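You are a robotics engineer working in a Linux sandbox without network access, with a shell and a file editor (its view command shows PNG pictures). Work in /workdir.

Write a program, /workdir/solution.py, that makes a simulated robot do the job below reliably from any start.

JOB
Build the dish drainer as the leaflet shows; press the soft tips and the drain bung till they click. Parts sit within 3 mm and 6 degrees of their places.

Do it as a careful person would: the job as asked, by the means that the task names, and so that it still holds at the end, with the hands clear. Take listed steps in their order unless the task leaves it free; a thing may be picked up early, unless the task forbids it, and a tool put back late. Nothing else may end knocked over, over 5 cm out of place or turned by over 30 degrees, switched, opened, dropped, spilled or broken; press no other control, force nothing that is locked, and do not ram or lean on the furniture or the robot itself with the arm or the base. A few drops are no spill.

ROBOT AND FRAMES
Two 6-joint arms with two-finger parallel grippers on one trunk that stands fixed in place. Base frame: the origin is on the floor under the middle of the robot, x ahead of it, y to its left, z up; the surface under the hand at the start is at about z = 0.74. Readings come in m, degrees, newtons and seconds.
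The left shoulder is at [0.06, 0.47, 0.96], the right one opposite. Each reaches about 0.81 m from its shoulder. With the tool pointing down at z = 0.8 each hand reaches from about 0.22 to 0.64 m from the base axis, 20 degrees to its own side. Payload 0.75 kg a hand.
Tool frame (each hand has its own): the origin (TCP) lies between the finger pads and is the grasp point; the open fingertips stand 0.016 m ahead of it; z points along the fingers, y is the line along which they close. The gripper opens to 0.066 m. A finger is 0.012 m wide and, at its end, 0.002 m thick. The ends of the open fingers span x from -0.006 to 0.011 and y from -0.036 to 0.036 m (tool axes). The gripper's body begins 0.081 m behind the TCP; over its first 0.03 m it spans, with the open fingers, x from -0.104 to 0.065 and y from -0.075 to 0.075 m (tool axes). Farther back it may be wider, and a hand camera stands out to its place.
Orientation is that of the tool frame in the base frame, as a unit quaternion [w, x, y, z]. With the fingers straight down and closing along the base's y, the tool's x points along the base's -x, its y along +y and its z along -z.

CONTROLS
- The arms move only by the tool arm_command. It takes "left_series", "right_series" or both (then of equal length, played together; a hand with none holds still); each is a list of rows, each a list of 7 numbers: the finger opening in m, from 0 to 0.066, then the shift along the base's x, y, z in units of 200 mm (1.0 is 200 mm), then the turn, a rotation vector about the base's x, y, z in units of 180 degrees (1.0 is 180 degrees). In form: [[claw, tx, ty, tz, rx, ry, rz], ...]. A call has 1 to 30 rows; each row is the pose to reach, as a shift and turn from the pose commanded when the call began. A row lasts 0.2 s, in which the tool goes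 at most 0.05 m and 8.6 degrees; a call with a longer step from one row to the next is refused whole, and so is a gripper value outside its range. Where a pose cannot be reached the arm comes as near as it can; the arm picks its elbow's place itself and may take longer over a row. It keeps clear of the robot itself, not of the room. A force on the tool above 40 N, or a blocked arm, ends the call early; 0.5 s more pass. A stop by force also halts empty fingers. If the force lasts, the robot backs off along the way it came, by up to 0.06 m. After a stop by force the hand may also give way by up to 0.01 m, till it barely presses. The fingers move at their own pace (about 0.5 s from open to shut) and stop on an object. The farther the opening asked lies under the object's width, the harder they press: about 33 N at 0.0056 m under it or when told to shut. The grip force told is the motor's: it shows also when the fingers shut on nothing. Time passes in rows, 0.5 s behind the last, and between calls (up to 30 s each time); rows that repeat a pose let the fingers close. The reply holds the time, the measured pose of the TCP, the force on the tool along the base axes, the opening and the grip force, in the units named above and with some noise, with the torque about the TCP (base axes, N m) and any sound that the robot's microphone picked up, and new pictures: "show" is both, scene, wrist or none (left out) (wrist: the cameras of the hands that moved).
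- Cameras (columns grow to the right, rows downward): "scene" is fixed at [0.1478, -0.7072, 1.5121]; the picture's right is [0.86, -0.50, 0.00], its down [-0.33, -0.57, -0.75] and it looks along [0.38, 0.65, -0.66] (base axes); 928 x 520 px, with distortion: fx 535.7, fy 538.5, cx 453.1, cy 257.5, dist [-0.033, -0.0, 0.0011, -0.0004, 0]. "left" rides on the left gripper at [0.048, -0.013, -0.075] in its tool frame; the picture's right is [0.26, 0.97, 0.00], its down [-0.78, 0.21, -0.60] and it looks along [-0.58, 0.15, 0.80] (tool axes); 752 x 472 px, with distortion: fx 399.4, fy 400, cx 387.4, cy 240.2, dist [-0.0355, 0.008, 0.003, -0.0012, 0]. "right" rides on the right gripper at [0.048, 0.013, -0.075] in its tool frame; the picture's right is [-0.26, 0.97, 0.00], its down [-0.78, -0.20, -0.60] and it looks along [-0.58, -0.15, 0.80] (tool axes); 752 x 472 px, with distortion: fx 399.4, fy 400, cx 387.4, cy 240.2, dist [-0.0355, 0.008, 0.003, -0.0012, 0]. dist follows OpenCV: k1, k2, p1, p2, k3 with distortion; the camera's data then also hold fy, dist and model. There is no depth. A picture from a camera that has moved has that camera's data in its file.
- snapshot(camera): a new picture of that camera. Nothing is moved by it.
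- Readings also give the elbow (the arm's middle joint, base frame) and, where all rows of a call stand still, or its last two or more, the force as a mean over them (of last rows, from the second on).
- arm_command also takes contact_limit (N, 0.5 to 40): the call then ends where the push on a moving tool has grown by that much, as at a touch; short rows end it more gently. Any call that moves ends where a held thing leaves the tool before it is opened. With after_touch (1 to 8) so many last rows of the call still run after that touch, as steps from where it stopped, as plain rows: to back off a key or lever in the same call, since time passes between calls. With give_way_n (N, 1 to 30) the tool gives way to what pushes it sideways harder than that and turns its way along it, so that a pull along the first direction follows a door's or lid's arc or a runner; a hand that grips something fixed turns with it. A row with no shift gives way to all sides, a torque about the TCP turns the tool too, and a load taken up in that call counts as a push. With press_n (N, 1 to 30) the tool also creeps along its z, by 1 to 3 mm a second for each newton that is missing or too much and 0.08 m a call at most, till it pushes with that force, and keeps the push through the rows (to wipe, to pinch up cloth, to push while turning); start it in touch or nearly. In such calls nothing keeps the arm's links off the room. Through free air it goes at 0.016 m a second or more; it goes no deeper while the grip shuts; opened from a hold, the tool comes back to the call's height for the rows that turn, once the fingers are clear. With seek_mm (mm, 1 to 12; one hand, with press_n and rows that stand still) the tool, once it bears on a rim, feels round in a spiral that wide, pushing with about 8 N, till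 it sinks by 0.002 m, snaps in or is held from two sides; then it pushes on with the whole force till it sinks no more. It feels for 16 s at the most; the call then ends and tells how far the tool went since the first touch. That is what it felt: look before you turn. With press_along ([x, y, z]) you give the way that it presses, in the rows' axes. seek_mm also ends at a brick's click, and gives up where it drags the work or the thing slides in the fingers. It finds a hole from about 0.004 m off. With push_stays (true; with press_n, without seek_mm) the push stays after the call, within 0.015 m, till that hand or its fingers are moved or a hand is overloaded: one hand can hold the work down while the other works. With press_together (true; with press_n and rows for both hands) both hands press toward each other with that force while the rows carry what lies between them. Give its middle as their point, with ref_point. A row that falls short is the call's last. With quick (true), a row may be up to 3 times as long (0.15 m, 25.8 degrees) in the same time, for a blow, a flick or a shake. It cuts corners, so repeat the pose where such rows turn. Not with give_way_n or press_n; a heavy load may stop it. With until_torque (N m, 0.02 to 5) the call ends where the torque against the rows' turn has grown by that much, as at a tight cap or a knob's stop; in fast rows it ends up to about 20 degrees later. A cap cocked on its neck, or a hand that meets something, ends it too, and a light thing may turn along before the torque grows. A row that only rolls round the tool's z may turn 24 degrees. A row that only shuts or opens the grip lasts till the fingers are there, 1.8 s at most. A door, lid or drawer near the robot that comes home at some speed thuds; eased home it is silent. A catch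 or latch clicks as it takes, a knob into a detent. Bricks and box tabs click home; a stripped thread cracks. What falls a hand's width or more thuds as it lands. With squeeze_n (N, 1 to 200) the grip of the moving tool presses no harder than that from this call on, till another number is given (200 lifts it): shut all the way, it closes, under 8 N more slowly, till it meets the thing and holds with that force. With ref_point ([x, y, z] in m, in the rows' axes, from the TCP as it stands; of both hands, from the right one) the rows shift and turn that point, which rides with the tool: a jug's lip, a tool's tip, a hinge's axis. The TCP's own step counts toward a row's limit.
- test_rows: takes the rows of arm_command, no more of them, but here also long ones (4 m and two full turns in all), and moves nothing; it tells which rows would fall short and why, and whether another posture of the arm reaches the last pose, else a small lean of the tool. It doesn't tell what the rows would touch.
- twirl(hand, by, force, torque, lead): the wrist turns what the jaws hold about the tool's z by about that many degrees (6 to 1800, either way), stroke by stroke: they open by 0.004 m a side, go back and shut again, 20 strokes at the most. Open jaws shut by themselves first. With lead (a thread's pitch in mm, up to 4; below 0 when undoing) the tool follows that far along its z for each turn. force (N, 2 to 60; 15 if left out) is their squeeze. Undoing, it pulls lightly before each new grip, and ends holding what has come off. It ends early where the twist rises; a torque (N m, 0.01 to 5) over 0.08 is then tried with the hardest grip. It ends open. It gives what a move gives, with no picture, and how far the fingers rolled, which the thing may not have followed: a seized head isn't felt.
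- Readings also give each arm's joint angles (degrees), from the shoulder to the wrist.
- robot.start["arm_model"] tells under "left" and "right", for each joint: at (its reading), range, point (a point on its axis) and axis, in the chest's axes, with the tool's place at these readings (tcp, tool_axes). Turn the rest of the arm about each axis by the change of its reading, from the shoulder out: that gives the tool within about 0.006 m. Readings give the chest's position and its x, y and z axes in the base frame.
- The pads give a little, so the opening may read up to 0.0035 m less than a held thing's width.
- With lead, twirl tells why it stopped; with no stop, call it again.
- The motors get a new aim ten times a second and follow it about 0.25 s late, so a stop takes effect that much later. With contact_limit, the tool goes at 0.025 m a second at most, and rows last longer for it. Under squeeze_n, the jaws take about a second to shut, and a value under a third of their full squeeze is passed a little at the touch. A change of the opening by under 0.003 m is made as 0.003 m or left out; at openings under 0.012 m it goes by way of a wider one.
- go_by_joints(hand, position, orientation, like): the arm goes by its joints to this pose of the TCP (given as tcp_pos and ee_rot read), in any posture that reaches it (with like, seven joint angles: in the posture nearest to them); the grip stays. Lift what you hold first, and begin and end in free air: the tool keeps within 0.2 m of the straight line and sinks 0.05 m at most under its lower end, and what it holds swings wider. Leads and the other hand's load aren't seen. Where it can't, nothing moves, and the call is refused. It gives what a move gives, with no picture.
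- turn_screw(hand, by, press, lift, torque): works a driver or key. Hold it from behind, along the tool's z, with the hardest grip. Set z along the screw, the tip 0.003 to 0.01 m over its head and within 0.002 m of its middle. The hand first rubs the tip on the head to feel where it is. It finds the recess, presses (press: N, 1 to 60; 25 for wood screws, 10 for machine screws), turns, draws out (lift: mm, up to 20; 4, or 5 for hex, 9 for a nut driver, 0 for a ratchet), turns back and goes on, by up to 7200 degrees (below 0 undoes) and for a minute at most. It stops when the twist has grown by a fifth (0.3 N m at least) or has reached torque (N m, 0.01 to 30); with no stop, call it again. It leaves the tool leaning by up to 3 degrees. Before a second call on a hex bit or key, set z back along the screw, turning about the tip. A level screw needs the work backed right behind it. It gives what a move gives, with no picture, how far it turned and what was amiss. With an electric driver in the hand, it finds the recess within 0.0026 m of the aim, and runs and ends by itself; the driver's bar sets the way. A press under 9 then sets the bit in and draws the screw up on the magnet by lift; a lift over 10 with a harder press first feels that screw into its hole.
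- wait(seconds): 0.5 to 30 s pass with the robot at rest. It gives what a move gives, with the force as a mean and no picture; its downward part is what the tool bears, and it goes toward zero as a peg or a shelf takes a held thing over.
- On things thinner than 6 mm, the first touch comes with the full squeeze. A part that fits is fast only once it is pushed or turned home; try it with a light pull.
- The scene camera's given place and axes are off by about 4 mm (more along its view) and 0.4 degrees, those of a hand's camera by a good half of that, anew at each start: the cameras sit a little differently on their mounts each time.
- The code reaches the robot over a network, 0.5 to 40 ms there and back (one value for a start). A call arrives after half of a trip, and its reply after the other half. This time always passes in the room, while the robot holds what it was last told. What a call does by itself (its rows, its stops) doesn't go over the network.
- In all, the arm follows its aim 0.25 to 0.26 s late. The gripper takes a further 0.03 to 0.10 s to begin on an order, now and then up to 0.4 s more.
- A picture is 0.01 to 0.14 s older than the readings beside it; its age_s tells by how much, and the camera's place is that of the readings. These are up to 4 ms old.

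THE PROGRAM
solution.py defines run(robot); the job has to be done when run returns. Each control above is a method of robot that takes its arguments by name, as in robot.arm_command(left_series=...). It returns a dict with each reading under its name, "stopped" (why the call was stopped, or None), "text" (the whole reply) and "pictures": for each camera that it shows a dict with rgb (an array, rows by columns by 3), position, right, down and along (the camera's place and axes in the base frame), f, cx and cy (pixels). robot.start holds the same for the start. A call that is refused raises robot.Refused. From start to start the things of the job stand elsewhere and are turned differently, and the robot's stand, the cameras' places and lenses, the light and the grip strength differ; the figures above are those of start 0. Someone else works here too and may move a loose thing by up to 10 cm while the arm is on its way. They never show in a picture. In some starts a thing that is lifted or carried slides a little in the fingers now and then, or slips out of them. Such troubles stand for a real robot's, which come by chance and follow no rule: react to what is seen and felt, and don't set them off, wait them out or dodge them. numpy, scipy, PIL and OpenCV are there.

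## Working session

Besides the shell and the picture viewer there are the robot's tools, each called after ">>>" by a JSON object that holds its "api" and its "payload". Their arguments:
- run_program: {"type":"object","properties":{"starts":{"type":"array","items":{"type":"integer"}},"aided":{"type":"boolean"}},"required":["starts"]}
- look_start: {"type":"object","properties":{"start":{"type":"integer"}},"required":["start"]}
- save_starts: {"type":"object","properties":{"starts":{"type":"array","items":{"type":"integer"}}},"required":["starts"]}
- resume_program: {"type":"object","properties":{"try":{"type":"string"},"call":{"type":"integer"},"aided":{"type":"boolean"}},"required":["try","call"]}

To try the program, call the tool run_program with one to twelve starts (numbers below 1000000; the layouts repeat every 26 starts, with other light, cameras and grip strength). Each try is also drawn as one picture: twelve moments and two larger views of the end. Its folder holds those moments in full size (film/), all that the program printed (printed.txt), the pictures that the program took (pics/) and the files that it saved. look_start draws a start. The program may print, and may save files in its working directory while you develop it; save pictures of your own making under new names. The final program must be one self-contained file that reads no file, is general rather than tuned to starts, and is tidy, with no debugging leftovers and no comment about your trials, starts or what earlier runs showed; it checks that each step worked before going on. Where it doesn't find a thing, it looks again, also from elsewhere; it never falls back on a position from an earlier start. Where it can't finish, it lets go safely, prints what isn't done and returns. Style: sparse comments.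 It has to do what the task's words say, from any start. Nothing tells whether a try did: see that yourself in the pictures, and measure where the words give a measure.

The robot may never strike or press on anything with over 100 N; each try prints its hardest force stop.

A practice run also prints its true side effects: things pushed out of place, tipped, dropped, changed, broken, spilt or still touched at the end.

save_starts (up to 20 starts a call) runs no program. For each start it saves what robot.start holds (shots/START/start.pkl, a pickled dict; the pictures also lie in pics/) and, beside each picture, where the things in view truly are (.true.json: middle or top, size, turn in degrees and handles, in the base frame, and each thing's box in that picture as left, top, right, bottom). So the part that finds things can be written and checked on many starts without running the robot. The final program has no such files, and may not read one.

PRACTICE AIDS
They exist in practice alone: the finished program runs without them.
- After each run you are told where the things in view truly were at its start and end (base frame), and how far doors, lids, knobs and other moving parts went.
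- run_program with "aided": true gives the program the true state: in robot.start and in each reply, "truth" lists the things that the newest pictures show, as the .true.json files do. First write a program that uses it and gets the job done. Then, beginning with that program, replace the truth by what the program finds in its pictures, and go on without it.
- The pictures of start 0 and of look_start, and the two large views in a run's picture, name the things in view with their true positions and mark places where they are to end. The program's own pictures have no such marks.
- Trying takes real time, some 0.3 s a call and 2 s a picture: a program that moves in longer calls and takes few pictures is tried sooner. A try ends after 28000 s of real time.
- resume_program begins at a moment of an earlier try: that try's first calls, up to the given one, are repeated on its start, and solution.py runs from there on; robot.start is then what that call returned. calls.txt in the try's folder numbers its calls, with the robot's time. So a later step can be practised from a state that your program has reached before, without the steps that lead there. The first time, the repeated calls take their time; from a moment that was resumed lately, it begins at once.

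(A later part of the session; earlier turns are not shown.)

View /workdir/runs/029_start250/film.png

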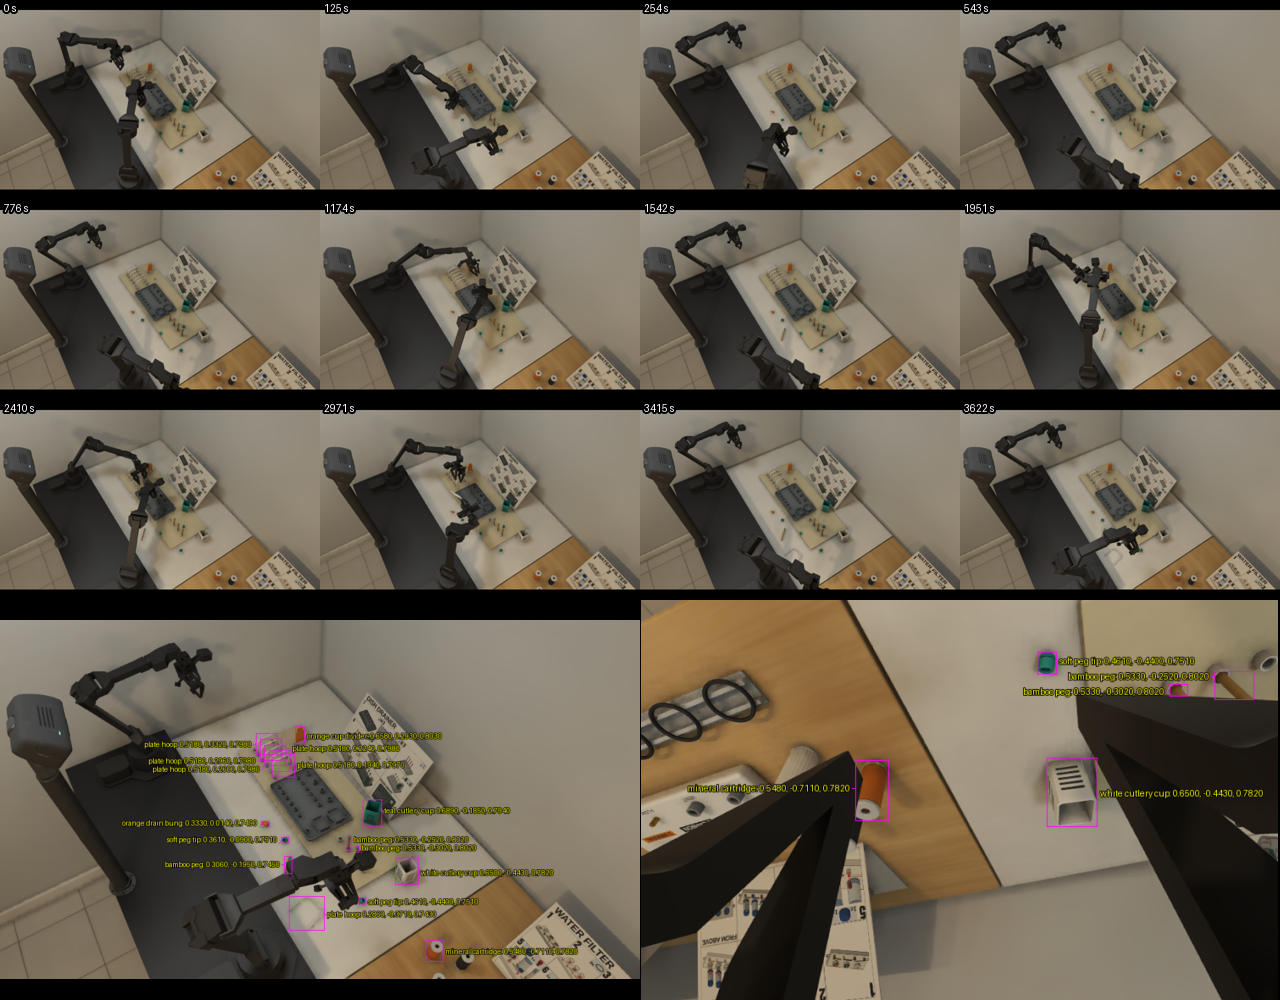

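```bash
cd /workdir && ls && ls src && wc -l src/*.py solution.py && cmp solution.py old/final_run029.py && cat src/x_dev.py && cat mk.sh fin.sh
```

```text
G.pkl
__pycache__
cat.py
dev.py
ed.py
extra.json
fin.sh
hull.npy
lg.sh
mk.sh
old
p1.py
p2.py
p3.py
pfit.py
pics
rg.sh
rs.py
runs
shots
sm.py
solution.py
src
start0
t.py
t2.py
t3.py
t4.py
t5.py
t6.py
t7.py
tplan.py
v
a_base.py
b_cam.py
c_kit.py
d_arm.py
e_shape.py
f_room.py
g_plan.py
h_look.py
i_hands.py
j_job.py
x_dev.py
y_run.py
z_drop.py
   211 src/a_base.py
   273 src/b_cam.py
   120 src/c_kit.py
   319 src/d_arm.py
   330 src/e_shape.py
   103 src/f_room.py
   205 src/g_plan.py
   354 src/h_look.py
   236 src/i_hands.py
   277 src/j_job.py
    40 src/x_dev.py
     0 src/y_run.py
    29 src/z_drop.py
  2396 solution.py
  4893 total


import pickle, time, traceback, os
cv2.setNumThreads(1)
np.set_printoptions(precision=2, suppress=True, linewidth=220, legacy='1.25')
LOG = open('log.txt', 'w')
DUMP = open('dump.pkl', 'wb')
CALLS = open('replies.pkl', 'wb')
class Rec:
    n, t = 0, 0.
    def __init__(self, robot):
        self.robot, self.start, self.Refused = robot, robot.start, robot.Refused
        self.save('start', {}, robot.start)
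    def save(self, name, kw, r):
        r = dict(r); r['pictures'] = {k: {a: b for a, b in v.items() if a != 'rgb'} for k, v in r.get('pictures', {}).items()}
        pickle.dump((name, kw, r), CALLS); CALLS.flush()
    def __getattr__(self, name):
        def call(**kw):
            if Rec.n > 1500: raise SystemError('too many calls')
            r = getattr(self.robot, name)(**kw)
            Rec.n += 1; Rec.t = r.get('time', Rec.t); Rec.last = r
            self.save(name, kw, r)
            if r['stopped'] or r.get('heard'): note('!!', (r['stopped'] or '')[:90], r.get('heard'))
            return r
        return call
def note(*words):
    print('%d %.0f|' % (Rec.n, Rec.t), *words, file=LOG, flush=True)
def record(job, pic):
    name = [k for k in Rec.last['pictures']][0]
    pickle.dump(dict(n=Rec.n, name=name, T=pic.T, data={a: b for a, b in Rec.last['pictures'][name].items() if a != 'rgb'}, hands={a.name: a.hand() for a in job.arms},
                     solids={a.name: a.solids() for a in job.arms}, leaflet=job.room.leaflet, parts=[(p.shape.name, p.T) for p in job.room.parts],
                     held={a.name: job.room.parts.index(a.held) for a in job.arms if a.held}), DUMP); DUMP.flush()
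def START(): return int(os.getcwd().split('start')[-1].split('_')[0])
TRACE = open('trace.pkl', 'wb')
STATES = open('states.pkl', 'wb')
def trace(*things): pickle.dump((Rec.n,) + things, TRACE); TRACE.flush()
def state(job):
    parts = job.room.parts
    pickle.dump(dict(n=Rec.n, kit=job.kit, leaflet=job.room.leaflet, parts=[(p.shape.name, p.T, p.seat and p.seat.name) for p in parts],
                     arms=[dict({k: getattr(a, k) for k in 'base zero mount q width opening grip grip_width'.split()}, held=a.held and parts.index(a.held)) for a in job.arms]), STATES); STATES.flush()
#!/bin/bash
cd /workdir; (echo 'import os; os.environ["OMP_NUM_THREADS"]=os.environ["OPENBLAS_NUM_THREADS"]="1"'; cat src/[a-w]_*.py src/x_dev.py ${@:-src/y_run.py}) > solution.py; python3 -m py_compile solution.py
#!/bin/bash
cd /workdir; cat src/[a-w]_*.py | grep -v '#D$' > ${1:-solution.py}; python3 -m py_compile ${1:-solution.py}
```

```bash
cd /workdir && cat src/a_base.py src/b_cam.py src/c_kit.py
```

```text
"""Builds the dish drainer. Places are in the kit's frame: the origin lies on the table under the tray's middle."""
import contextlib
import copy
import functools
import re

import cv2
import numpy as np
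from numpy.linalg import norm
from scipy.sparse.csgraph import dijkstra
from scipy.spatial import cKDTree
from scipy.spatial.transform import Rotation

MM, DEG = 1e-3, np.pi / 180
EX, EY, EZ = np.eye(3)


def note(*words): pass  #D
def record(*things): pass  #D
def trace(*things): pass  #D
UNITS = np.repeat([1e3, 1 / DEG], 3)  #D
class Trouble(Exception):
    """A step did not work out."""


# ---------------------------------------------------------------- geometry (poses are 4 x 4 matrices)

def unit(v):
    v = np.asarray(v, float)
    return v / (norm(v, axis=-1, keepdims=True) + 1e-12)


def angle(a, b):
    return np.arccos(np.clip((unit(a) * unit(b)).sum(-1), -1, 1))


def about(axis, a):
    a = np.asarray(a, float)
    i, j = (axis + 1) % 3, (axis + 2) % 3
    R = np.zeros(a.shape + (3, 3))
    R[..., axis, axis] = 1
    R[..., i, i] = R[..., j, j] = np.cos(a)
    R[..., j, i] = np.sin(a)
    R[..., i, j] = -R[..., j, i]
    return R


def rot_x(a):
    return about(0, a)


def rot_y(a):
    return about(1, a)


def rot_z(a):
    return about(2, a)


def turn(v):
    return cv2.Rodrigues(np.asarray(v, float))[0]


def turn_of(R):
    return Rotation.from_matrix(R).as_rotvec()


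def nearest_rotation(M):
    U, _, V = np.linalg.svd(M)
    return U @ V


def axes(z, y):
    """Rotation with this z axis and a y axis as near as can be to the given one."""
    z = unit(z)
    x = unit(np.cross(y, z))
    return np.stack(np.broadcast_arrays(x, np.cross(z, x), z), -1)


def pose(p=(0, 0, 0), R=np.eye(3)):
    p = np.asarray(p, float)
    T = np.zeros(np.broadcast_shapes(p.shape[:-1], R.shape[:-2]) + (4, 4))
    T[..., :3, :3], T[..., :3, 3], T[..., 3, 3] = R, p, 1
    return T


def inverse(T):
    R = np.swapaxes(T[..., :3, :3], -1, -2)
    return pose(-(R @ T[..., :3, 3:])[..., 0], R)


def moved(T, P):
    """The points P carried by the pose or poses T."""
    P = np.asarray(P, float)
    if P.ndim == 1:
        return T[..., :3, :3] @ P + T[..., :3, 3]
    return P @ np.swapaxes(T[..., :3, :3], -1, -2) + T[..., None, :3, 3]


def offset(A, B):
    """Shift and turn that take pose B to pose A."""
    return np.r_[A[:3, 3] - B[:3, 3], turn_of(A[:3, :3] @ B[:3, :3].T)]


def nudged(T, x):
    return pose(T[:3, 3] + x[:3], turn(x[3:]) @ T[:3, :3])


def raised(T, height):
    return pose(np.multiply.outer(height, EZ)) @ T


def under(P, height):
    """The place at this height under the middle of the points P."""
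    return np.reshape(P, (-1, 3)).mean(0) * [1, 1, 0] + EZ * height


def backed(T, way):
    return T @ pose(np.multiply.outer(way, -EZ))


def spread(shift, turning):
    """Information matrix of a pose that is known to so many metres and radians."""
    return np.diag(1 / np.r_[np.broadcast_to(shift, 3), np.broadcast_to(turning, 3)] ** 2.)


def softened(info, doubt):
    """The information that is left when a pose has this further doubt, itself given as information."""
    return np.linalg.inv(np.linalg.inv(info + np.eye(6)) + np.linalg.inv(doubt))


def taken_at(info, point):
    """Information that holds for a turn about this point, for a turn about the origin instead."""
    A = np.eye(6)
    A[:3, 3:] = np.cross(np.eye(3), point).T
    return A.T @ info @ A


def grid(*values):
    return [a.ravel() for a in np.meshgrid(*values, indexing='ij')]


def disc(radius, step):
    x, y = grid(*[np.arange(-int(radius / step), int(radius / step) + 1) * step] * 2)
    return np.c_[x, y, 0 * x][np.hypot(x, y) <= radius]


# Things take up room as balls (x, y, z, radius) or as convex solids with eight corners.

def balls(P, r):
    P = np.reshape(P, (-1, 3))
    return np.c_[P, np.full(len(P), r)]


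def chain(P, r, step):
    """Balls along a line through the points P."""
    P = np.asarray(P, float)
    along = np.r_[0, np.cumsum(norm(np.diff(P, axis=0), axis=1))]
    at = np.linspace(0, along[-1], int(along[-1] / step) + 2)
    return balls(np.array([np.interp(at, along, c) for c in P.T]).T, r)


def carried(T, B):
    return np.c_[moved(T, B[:, :3]), B[:, 3]]


def corners(low, high):
    return np.array([[x, y, z] for x in (low[0], high[0]) for y in (low[1], high[1]) for z in (low[2], high[2])], float)


def wedge(a, b):
    """The solid between two rectangles, each given as x from, x to, y from, y to and z in mm."""
    return np.array([(r[i], r[j], r[4]) for i in (0, 1) for j in (2, 3) for r in (a, b)]) * MM


def faces(solids):
    """Outward normals and offsets of the solids' faces."""
    a, b, c = (solids[:, list(k)] for k in ((0, 4, 0, 2, 0, 1), (1, 5, 1, 3, 2, 3), (2, 6, 4, 6, 4, 5)))
    n = unit(np.cross(b - a, c - a))
    n *= np.sign((n * (a - solids.mean(1, keepdims=True))).sum(2, keepdims=True))
    return n.astype(np.float32), -(n * a).sum(2, keepdims=True).astype(np.float32)


def skin(solids, step):
    """Points along the solids' edges."""
    first, second = np.array([(i, i + bit) for bit in (1, 2, 4) for i in range(8) if not i & bit]).T
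    a, way = solids[:, first].reshape(-1, 3), (solids[:, second] - solids[:, first]).reshape(-1, 3)
    count = (norm(way, axis=1) / step).astype(int)
    edge, k = np.nonzero(np.arange(count.max(initial=0)) < count[:, None])
    return np.vstack([solids.reshape(-1, 3), a[edge] + way[edge] * ((k + 1) / (count[edge] + 1))[:, None]])


def gap(solids, P):
    """How far each point is at least from all the solids."""
    flat = np.ascontiguousarray(P.reshape(-1, 3).T, np.float32)
    least = np.full(flat.shape[1], 9, np.float32)
    for n, d in zip(*faces(solids)):
        least = np.minimum(least, (n @ flat + d).max(0))
    return least.reshape(P.shape[:-1])


def struck(solids, eye, rays, grow=0.):
    """For each ray, at how many times its length it first meets a solid; 9 if it meets none."""
    first = np.full(len(rays), 9, np.float32)
    rays = np.ascontiguousarray(rays.T, np.float32)
    for n, d in zip(*faces(solids)):
        slope = n @ rays + 1e-9
        t = (grow - n @ eye.astype(np.float32)[:, None] - d) / slope
        enter, leave = np.where(slope < 0, t, -9).max(0), np.where(slope < 0, 9, t).min(0)
        first = np.where((enter < leave) & (enter > 0), np.minimum(first, enter), first)
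    return first


# ---------------------------------------------------------------- pictures and edge fitting

GREY, WHITE, YELLOW, TEAL, ORANGE, LIT, ANY, BUSY = range(8)
MIXES = [(.34, .4, .26), (0, .2, .8), (.8, .5, -1.3), (-1, .6, .4), (1, -.8, -.2)]
BLEED = np.array([0, 0, 0, .5, .3, 0, 0])  # pixels by which a pale ground eats into a strong colour


class Picture:
    """A picture with its lens, its camera's pose T (right, down, along) and the depth of what hides the view."""

    def __init__(self, data):
        self.rgb = np.asarray(data['rgb'])
        self.h, self.w = self.rgb.shape[:2]
        self.f = np.array([data['f'], data.get('fy', data['f'])], float)
        self.c = np.array([data['cx'], data['cy']], float)
        self.dist = np.array(data.get('dist', np.zeros(5)), float)
        self.T = pose(data['position'], nearest_rotation(np.array([data['right'], data['down'], data['along']], float).T))
        self.front = self.covered = np.full((self.h // 2 + 1, self.w // 2 + 1), 9, np.float32)
        self.layers = {}

    @property
    def eye(self):
        return self.T[:3, 3]

    def layer(self, kind):
        """Log brightness or a log colour ratio, so that contrast does not depend on the light."""
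        if not self.layers:
            self.layers['log'] = np.log(cv2.GaussianBlur(self.rgb.astype(np.float32), (0, 0), .7) + 10)
        if kind == LIT and kind not in self.layers:
            grey = np.exp(self.layer(GREY))
            self.layers[kind] = np.clip(grey / np.percentile(grey[::4, ::4], 80), .4, .75).astype(np.float32) * 2
        if kind == BUSY and kind not in self.layers:
            self.layers[kind] = cv2.blur((slopes(self, GREY, 1.) ** 2).sum(2), (11, 11))
        if kind == ANY and kind not in self.layers:
            self.layers[kind] = np.dstack([self.layer(GREY), self.layer(YELLOW)])
        if kind not in self.layers:
            self.layers[kind] = cv2.transform(self.layers['log'], np.array([MIXES[kind]], np.float32))
        return self.layers[kind]

    def lens(self, X):
        z = np.maximum(X[..., 2], 1e-3)
        x, y = X[..., 0] / z, X[..., 1] / z
        k1, k2, p1, p2, k3 = self.dist
        r2 = np.minimum(x * x + y * y, 2.5)
        g = 1 + r2 * (k1 + r2 * (k2 + r2 * k3))
        xc, yc = np.clip(x, -1.6, 1.6), np.clip(y, -1.6, 1.6)
        u = x * g + 2 * p1 * xc * yc + p2 * (r2 + 2 * xc * xc)
        v = y * g + 2 * p2 * xc * yc + p1 * (r2 + 2 * yc * yc)
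        return np.stack([u, v], -1) * self.f + self.c

    def local(self, P):
        return (np.asarray(P) - self.eye) @ self.T[:3, :3]

    def project(self, P):
        return self.lens(self.local(P))

    def ray(self, uv):
        uv = np.asarray(uv, float)
        n = cv2.undistortPoints(((uv - self.c) / self.f).reshape(-1, 1, 2), np.eye(3), self.dist).reshape(uv.shape)
        return unit(np.concatenate([n, np.ones(uv.shape[:-1] + (1,))], -1) @ self.T[:3, :3].T)

    def open_at(self, uv, depth, border=3):
        ok = (depth > .015) & (uv >= border).all(-1) & (uv < np.array([self.w, self.h]) - 1 - border).all(-1)
        ij = np.where(ok[..., None], uv / 2 + .5, 0).astype(int)
        return ok & (self.front[ij[..., 1], ij[..., 0]] > depth)

    def shows(self, P, border=3):
        X = self.local(P)
        return self.open_at(self.lens(X), X[..., 2], border)

    def sample(self, image, uv):
        flat = uv.astype(np.float32).reshape(-1, uv.shape[-2], 2)
        out = [cv2.remap(image, b, None, cv2.INTER_LINEAR, borderMode=cv2.BORDER_REPLICATE)
               for b in np.array_split(flat, len(flat) // 30000 + 1)]
        return np.concatenate(out).reshape(uv.shape[:-1] + image.shape[2:])

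    def cover(self, solids):
        """These solids hide what lies behind them for good."""
        rays = self.ray(np.stack(np.meshgrid(np.arange(0, self.w + 4, 4), np.arange(0, self.h + 4, 4)), -1) + 1.)
        seen = [C for C in solids if (self.local(C)[:, 2] > .02).any()]
        depth = struck(np.array(seen), self.eye, (rays / (rays @ self.T[:3, 2:3])).reshape(-1, 3), .0012).reshape(rays.shape[:2])
        self.front = self.covered = depth.repeat(2, 0).repeat(2, 1)[:self.h // 2 + 1, :self.w // 2 + 1]

    def hide(self, B):
        """These balls hide what lies behind them until the next call."""
        X = self.local(B[:, :3])
        uv = self.lens(X)
        size = B[:, 3] * self.f[0] * norm(X, axis=1) / np.maximum(X[:, 2], .02) ** 2 + 1.5
        near = (X[:, 2] > .02) & (np.abs(uv - self.c) < self.c + 30 + size[:, None]).all(1)
        front = np.full_like(self.covered, 9)
        for (u, v), r, depth in sorted(zip(uv[near].tolist(), size[near].tolist(), X[near, 2].tolist()), key=lambda b: -b[2]):
            cv2.circle(front, (round(u * 4), round(v * 4)), round(r * 4), depth + .002, -1, shift=3)
        self.front = np.minimum(front, self.covered)

    def seen_from(self, T):
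        """The same picture, placed in the frame T."""
        twin = copy.copy(self)
        twin.T = inverse(T) @ self.T
        return twin


# An edge set has one row for each point: place (3), tangent (3), outward (3), layer, sign, weight, length.
# The sign is +1 where the layer grows outward, -1 where it falls and 0 where it may do either.

def edges(P, T, O, kind, sign, weight, length):
    P = np.atleast_2d(P)
    E = np.empty((len(P), 13))
    E[:, :3], E[:, 3:6], E[:, 6:9] = P, T, O
    E[:, 9], E[:, 10], E[:, 11], E[:, 12] = kind, sign, weight, length
    return E


def line(a, b, outward, kind, sign, weight=1., step=.004):
    a, b = np.asarray(a, float), np.asarray(b, float)
    n = max(2, int(norm(b - a) / step))
    return edges(a + (b - a) * ((np.arange(n) + .5) / n)[:, None], unit(b - a), outward, kind, sign, weight, norm(b - a) / n)


def rings(C, r, kind, sign, weight=1., n=16):
    """Level circles about one or more middles."""
    a = np.tile((np.arange(n) + .5) * 2 * np.pi / n, len(np.atleast_2d(C)))
    O = np.c_[np.cos(a), np.sin(a), 0 * a]
    return edges(np.repeat(np.atleast_2d(C), n, 0) + O * r, np.c_[-O[:, 1], O[:, 0], 0 * a], O, kind, sign, weight, 2 * np.pi * r / n)


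def rod(P, T, r, eye, kind, sign, weight, length):
    """Both outlines of a round rod that runs through the points P along T."""
    D = eye - P
    D = D - T * (D * T).sum(-1, keepdims=True)
    s = np.minimum(r / norm(D, axis=1), .9)[:, None]
    D = unit(D)
    side = np.cross(T, D) * np.sqrt(1 - s * s)
    return np.vstack([edges(P + o * r, T, o, kind, sign, weight, length) for o in (D * s + side, D * s - side)])


def facing(E, eye):
    """How squarely the outward side of each edge point faces the eye."""
    return (E[:, 6:9] * unit(eye - E[:, :3])).sum(1)


def placed(E, T):
    E = E.copy()
    E[:, :9] = (E[:, :9].reshape(-1, 3) @ T[:3, :3].T).reshape(-1, 9)
    E[:, :3] += T[:3, 3]
    return E


def in_picture(pic, E):
    """Pixel, outward normal and weight of each edge point."""
    uv, along, out = pic.project(np.stack([E[:, :3], E[:, :3] + E[:, 3:6] * 1e-4, E[:, :3] + E[:, 6:9] * 1e-4]))
    t = (along - uv) * 1e4
    size = norm(t, axis=1) + 1e-9
    n = np.c_[t[:, 1], -t[:, 0]] / size[:, None]
    n *= np.where((n * (out - uv)).sum(1) < 0, -1, 1)[:, None]
    return uv, n, E[:, 11] * np.minimum(1, size * E[:, 12] / 5)


def match(pic, E, reach, floor=.012):
    """For each edge point the nearest strong edge of its sign: pixel, normal, weight (0 if none), full weight."""
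    uv, n, w = in_picture(pic, E)
    steps = np.arange(-reach - 1, reach + 1.01, .5)
    t = np.c_[-n[:, 1], n[:, 0]]
    at = uv[:, None, None] + n[:, None, None] * steps[:, None] + t[:, None, None] * np.array([-1., 0, 1])[:, None, None]
    g = np.zeros((len(E), len(steps) - 2))
    for kind in np.unique(E[:, 9]):
        own = E[:, 9] == kind
        profile = pic.sample(pic.layer(int(kind)), at[own]).mean(1)
        rise = profile[:, 2:] - profile[:, :-2]
        g[own] = norm(rise, axis=2) if kind == ANY else rise
    g = np.where(E[:, 10:11] == 0, np.abs(g), g * E[:, 10:11])
    mid, s = g[:, 1:-1], steps[2:-2]
    peak = (mid >= g[:, :-2]) & (mid > g[:, 2:]) & (mid > floor)
    score = np.where(peak, np.sqrt(np.abs(mid)) * np.exp(-.5 * (s / (.6 * reach)) ** 2), 0)
    rows, k = np.arange(len(E)), score.argmax(1)
    a, b, c = g[rows, k], g[rows, k + 1], g[rows, k + 2]
    d = s[k] + .25 * (a - c) / np.minimum(a - 2 * b + c, -1e-9) * peak[rows, k]
    found = uv + n * (d - E[:, 10] * BLEED[E[:, 9].astype(int)])[:, None]
    good = peak[rows, k] * pic.open_at(found, pic.local(E[:, :3])[:, 2], 1) * np.clip(b / (4 * floor), 0, 1)
    return found, n, w * good, w


def seen_edges(pic, shape, T):
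    E = placed(shape(moved(inverse(T), pic.eye)), T)
    return E[pic.shows(E[:, :3])]


class Fit:
    """Pose T of a shape, fitted to the edges in some pictures. The guess counts with the information prior."""

    def __init__(self, pics, shape, guess, prior, reaches=(8, 5, 3, 2), start=None, floor=.012):
        T = guess if start is None else start
        self.info, self.share, self.support, self.missed = np.zeros((6, 6)), 0., 0., 0.
        for reach in reaches:
            sets = [(pic, seen_edges(pic, shape, T)) for pic in pics]
            found = [(pic, moved(inverse(T), E[:, :3])) + match(pic, E, reach, floor) for pic, E in sets if len(E)]
            if not found:
                break
            for _ in range(3):
                H, g, hit, total = np.zeros((6, 6)), np.zeros(6), 0., 1e-9
                for pic, local, uv, n, w, full in found:
                    P = moved(T, local)
                    at = pic.project(P + np.eye(4, 3, -1)[:, None] * 1e-5)
                    r = ((uv - at[0]) * n).sum(1)
                    S = ((at[1:] - at[0]) * n).sum(2).T * 1e5
                    J = np.c_[S, np.cross(P - T[:3, 3], S)]
                    k = w / (1 + (r / (.25 * reach)) ** 2)
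                    H += J.T @ (J * k[:, None])
                    g += J.T @ (k * r)
                    hit += (w * (np.abs(r) < 1.2)).sum()
                    total += full.sum()
                T = nudged(T, np.linalg.solve(H + prior, g - prior @ offset(T, guess)))
            self.info, self.support, self.share, self.missed = H, hit, hit / total, total - hit
        self.T, self.cov = T, np.linalg.inv(self.info + prior)

    @property
    def merit(self):
        return (2 * self.share - 1) * (self.support + self.missed)


def fit_camera(pic, E, prior, reaches, start=None, floor=.012):
    """Fits the camera's pose to edges whose places are known; the picture is left as it was."""
    T = pic.T
    own = placed(E, inverse(T))
    fit = Fit([pic], lambda eye: own, T, prior, reaches, None if start is None else T @ inverse(start) @ T, floor)
    fit.T = T @ inverse(fit.T) @ T
    return fit


def slopes(pic, kind, blur=1.6):
    """Gradient of a layer, with strong and weak edges made much alike."""
    if ('slope', kind, blur) not in pic.layers:
        soft = cv2.GaussianBlur(pic.layer(kind), (0, 0), blur)
        gx, gy = cv2.Sobel(soft, -1, 1, 0, scale=1 / 8), cv2.Sobel(soft, -1, 0, 1, scale=1 / 8)
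        if kind == ANY:
            second = np.less(*np.dsplit(gx * gx + gy * gy, 2))[..., 0]
            gx, gy = np.where(second, gx[..., 1], gx[..., 0]), np.where(second, gy[..., 1], gy[..., 0])
        size = np.sqrt((.032 / blur) ** 2 + gx * gx + gy * gy)
        pic.layers['slope', kind, blur] = np.dstack([gx / size, gy / size])
    return pic.layers['slope', kind, blur]


def thinned(w, count):
    """About so many indices, drawn evenly by the weights w."""
    return np.nonzero(np.diff(np.floor(np.cumsum(np.r_[0, w]) * min(1., count / (w.sum() + 1e-9)))))[0]


def search_picture(pic, E, span, rolls=(0.,), keep=1, step=3):
    """Best shifts (pixels) and rolls about the picture's middle for laying the edge set on the picture."""
    uv, n, w = in_picture(pic, E)
    pick = thinned(w, 350)
    if len(pick) < 8:
        return []
    uv, n, E = uv[pick], n[pick], E[pick]
    du, dv = grid(*[np.arange(-span, span + 1, step)] * 2)
    pad, free = span + 60, cv2.resize(cv2.erode(pic.front, None), (pic.w, pic.h))[..., None] > .2
    scores = np.zeros((len(rolls), len(du)))
    for kind in np.unique(E[:, 9]):
        G = np.pad(slopes(pic, int(kind)) * free, ((pad, pad), (pad, pad), (0, 0)))
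        own = E[:, 9] == kind
        for i, roll in enumerate(rolls):
            M = rot_z(roll)[:2, :2]
            at = np.round((uv[own] - pic.c) @ M.T + pic.c).astype(int) + pad
            dot = (G[at[:, 1:] + dv, at[:, :1] + du] * (n[own] @ M.T)[:, None]).sum(2)
            dot = np.maximum(np.where(E[own, 10:11] == 0, np.abs(dot), dot * E[own, 10:11]), 0)
            scores[i] += (dot * dot * dot).sum(0)
    out = []
    for _ in range(keep):
        i, k = np.unravel_index(scores.argmax(), scores.shape)
        out.append((np.array([du[k], dv[k]], float), rolls[i]))
        scores[:, np.hypot(du - du[k], dv - dv[k]) < 3 * step] = 0
    return out


# ---------------------------------------------------------------- the tray and its board

TABLE = .74
BOARD, FLOOR, RIM = .012, .019, .0307
BOARD_LOW, BOARD_HIGH = np.array([-.1194, -.399]), np.array([.1995, .399])
TRAY_HALF = np.array([.0962, .1511])
PEG_SOCKETS = np.array([(68, 120 - 52 * k, 38.4) for k in range(4)]) * MM
HOOP_SOCKETS = np.array([(x, 125 - 32 * k, 34.4) for k in range(6) for x in (-67, 23)]) * MM
DRAIN = np.array([-77, -108, 24.9]) * MM
CUP_SEATS = {'teal': np.array([-.018, -.108, FLOOR]), 'white': np.array([.052, -.108, FLOOR])}
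PEG_HOLDERS = np.array([(5, -205 - 50 * k, 28.2) for k in range(4)]) * MM
HOOP_HOLDERS = np.array([(x, 185 + 36 * k, 26.3) for k in range(6) for x in (-55, 35)]) * MM
BUNG_HOLDER = np.array([125, 200, 19.1]) * MM
DIVIDER_HOLDER = np.array([130, 290, 35]) * MM
SIDES = np.array([EX, EY, -EX, -EY])


def rounded(half, r, z, step=.006):
    """Points and outward normals of a rectangle with round corners."""
    P, O = [], []
    for k, o in enumerate(SIDES):
        a = np.pi / 2 * (k + np.arange(.125, 1, .25))
        arc = np.c_[np.cos(a), np.sin(a), 0 * a]
        inner = np.r_[half - r, 0]
        t = SIDES[(k + 1) % 4]
        length = abs(t @ inner)
        straight = o * (abs(o @ inner) + r) + np.outer(np.linspace(-length, length, int(2 * length / step) + 2), t)
        P += [straight, (o + t) * inner + arc * r]
        O += [np.tile(o, (len(straight), 1)), arc]
    return np.vstack(P) + EZ * z, np.vstack(O)


def socket_edges(tops, r, eye, hole, chamfer):
    inside = rings(tops - EZ * chamfer, hole, GREY, 1, n=12)
    D = eye - inside[:, :3]
    at_top = inside[:, 6:9] * hole + D * chamfer / D[:, 2:]
    heights = np.outer(np.linspace(.15, .85, 4), EZ) * (FLOOR - tops[0, 2])
    wall = rod((tops[:, None] + heights).reshape(-1, 3), EZ, r, eye, GREY, 1, .6, .003)
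    foot = rings(tops * [1, 1, 0] + EZ * FLOOR, r, GREY, 1, .4)
    return [rings(tops, r, GREY, -1), inside[norm(at_top, axis=1) <= hole + .8 * chamfer + 1e-6], wall, foot[facing(foot, eye) > .12]]


def rail_edges(eye):
    out = []
    for seat in CUP_SEATS.values():
        for o in SIDES:
            t = np.cross(EZ, o)
            for d, face, top in ((.02665, -o, .0085), (.0305, o, .0111)):
                P = seat + o * d + np.outer(np.linspace(-.017, .017, 8), t)
                seen = (eye - P) @ face / (eye - P)[:, 2] > .2
                out.append(edges(P + EZ * top, t, EZ, GREY, 1, .7, .005)[seen])
                if not (abs(P[0, 0] - .017) < .006 and face @ o > 0):
                    out.append(edges(P, t, face, GREY, 1, .7, .005)[seen])
    return out


def kit_edges(eye):
    """Edges of all that is fixed on the board."""
    out = socket_edges(PEG_SOCKETS, .00894, eye, .00488, .0016) + socket_edges(HOOP_SOCKETS, .0069, eye, .0029, .0016)
    out += socket_edges(DRAIN[None], .0104, eye, .0059, 0) + rail_edges(eye)
    P, O = rounded(TRAY_HALF, .0128, RIM)
    rim = edges(P, np.cross(EZ, O), O, GREY, 1, 1, .005)
    P, O = rounded(TRAY_HALF + [.0025, 0], .0174, BOARD)
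    foot = edges(P, np.cross(EZ, O), O, GREY, 1, .5, .005)
    out += [rim[facing(rim, eye) < .1], foot[facing(foot, eye) > .4]]
    C = corners(np.r_[BOARD_LOW, 0], np.r_[BOARD_HIGH, 0])[[4, 6, 2, 0, 4]]
    for a, b, o in zip(C, C[1:], SIDES):
        out.append(line(a + (b - a) * .02, b - (b - a) * .02, o, YELLOW, -1, .5, .008))
        out[-1][:, 2] = 0 if (eye - a) @ o > 0 else BOARD
    for tops, r, limit in ((HOOP_HOLDERS, .00706, -.6), (PEG_HOLDERS, .00914, -.5), (BUNG_HOLDER, .01, -1)):
        E = rings(tops, r, WHITE, -1)
        out.append(E[facing(E, eye) > limit])
    return np.vstack(out + [rings(BUNG_HOLDER, .006, WHITE, 1)])


def ground(P):
    """Height of the table, board or tray floor under the points."""
    xy = P[..., :2]
    return np.where((np.abs(xy) < TRAY_HALF).all(-1), FLOOR, np.where(((xy > BOARD_LOW) & (xy < BOARD_HIGH)).all(-1), BOARD, 0.))


def fixtures():
    """Balls that fill the rim, sockets, rails and holders."""
    P, O = rounded(TRAY_HALF, .0128, RIM, .005)
    out = [balls(P - O * .002 - EZ * .002, .0028), balls((P - O * .002 - EZ * .011)[::2], .0055)]
    for tops, r in ((PEG_SOCKETS, .009), (HOOP_SOCKETS, .007), (DRAIN, .0104), (PEG_HOLDERS, .009), (HOOP_HOLDERS, .007), (BUNG_HOLDER, .01)):
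        out += [balls(rings(tops - EZ * .002, r - .002, 0, 0, n=8)[:, :3], .0028), balls(tops - EZ * (r + .001), r)]
    for seat in CUP_SEATS.values():
        out += [chain(seat + o * .0286 + np.outer([-.017, .017], np.cross(EZ, o)) + EZ * .009, .0028, .005) for o in SIDES]
    x, y, z = grid(np.linspace(-.023, .023, 9), (-.0045, .0045), (-.003, -.011, -.019))
    return np.vstack(out + [balls(DIVIDER_HOLDER + np.c_[x, y, z], .004)])


def find_kit(pic):
    """Pose of the kit in the robot's frame, from the dark tray on its pale board, or None."""
    cell = .004
    xs, ys = np.arange(.1, 1., cell), np.arange(-.75, .75, cell)
    P = np.stack(np.meshgrid(xs, ys, [TABLE + .018], indexing='ij'), -1)[:, :, 0]
    uv, seen = pic.project(P), pic.shows(P)
    grey, yellow = (pic.sample(pic.layer(kind), uv) for kind in (GREY, YELLOW))
    if seen.sum() < 1000:
        return None
    dark = np.clip((np.percentile(grey[seen], 80) - grey - .35) / .3, 0, 1) * seen
    wood = np.clip((yellow - np.percentile(yellow[seen], 30) - .1) / .15, 0, 1) * (1 - dark) * seen
    x, y = np.meshgrid(np.arange(-62, 63) * cell, np.arange(-115, 116) * cell, indexing='ij')
    found = []
    for yaw in np.arange(-24, 25, 3) * DEG:
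        own = np.stack([x, y], -1) @ rot_z(yaw)[:2, :2]
        tray = (np.abs(own) < TRAY_HALF).all(-1)
        board = ((own > BOARD_LOW) & (own < BOARD_HIGH)).all(-1)
        score = sum(cv2.filter2D(a.astype(np.float32), -1, b.astype(np.float32), borderType=cv2.BORDER_CONSTANT)
                    for a, b in ((dark, tray * 1. - .3 * (board & ~tray)), (wood, board * 1.5 - tray * 3. - .5)))
        i, j = np.unravel_index(score.argmax(), score.shape)
        found.append((score[i, j], pose([xs[i], ys[j], TABLE], rot_z(yaw))))
    found.sort(key=lambda f: -f[0])
    prior = spread([.02, .02, .004], np.array([.4, .4, 3]) * DEG)
    best = max((Fit([pic], kit_edges, T, prior, (12, 8, 5, 3, 2)) for _, T in found[:2]), key=lambda f: f.support)
    return best.T if best.share > .3 and best.support > 60 else None
```

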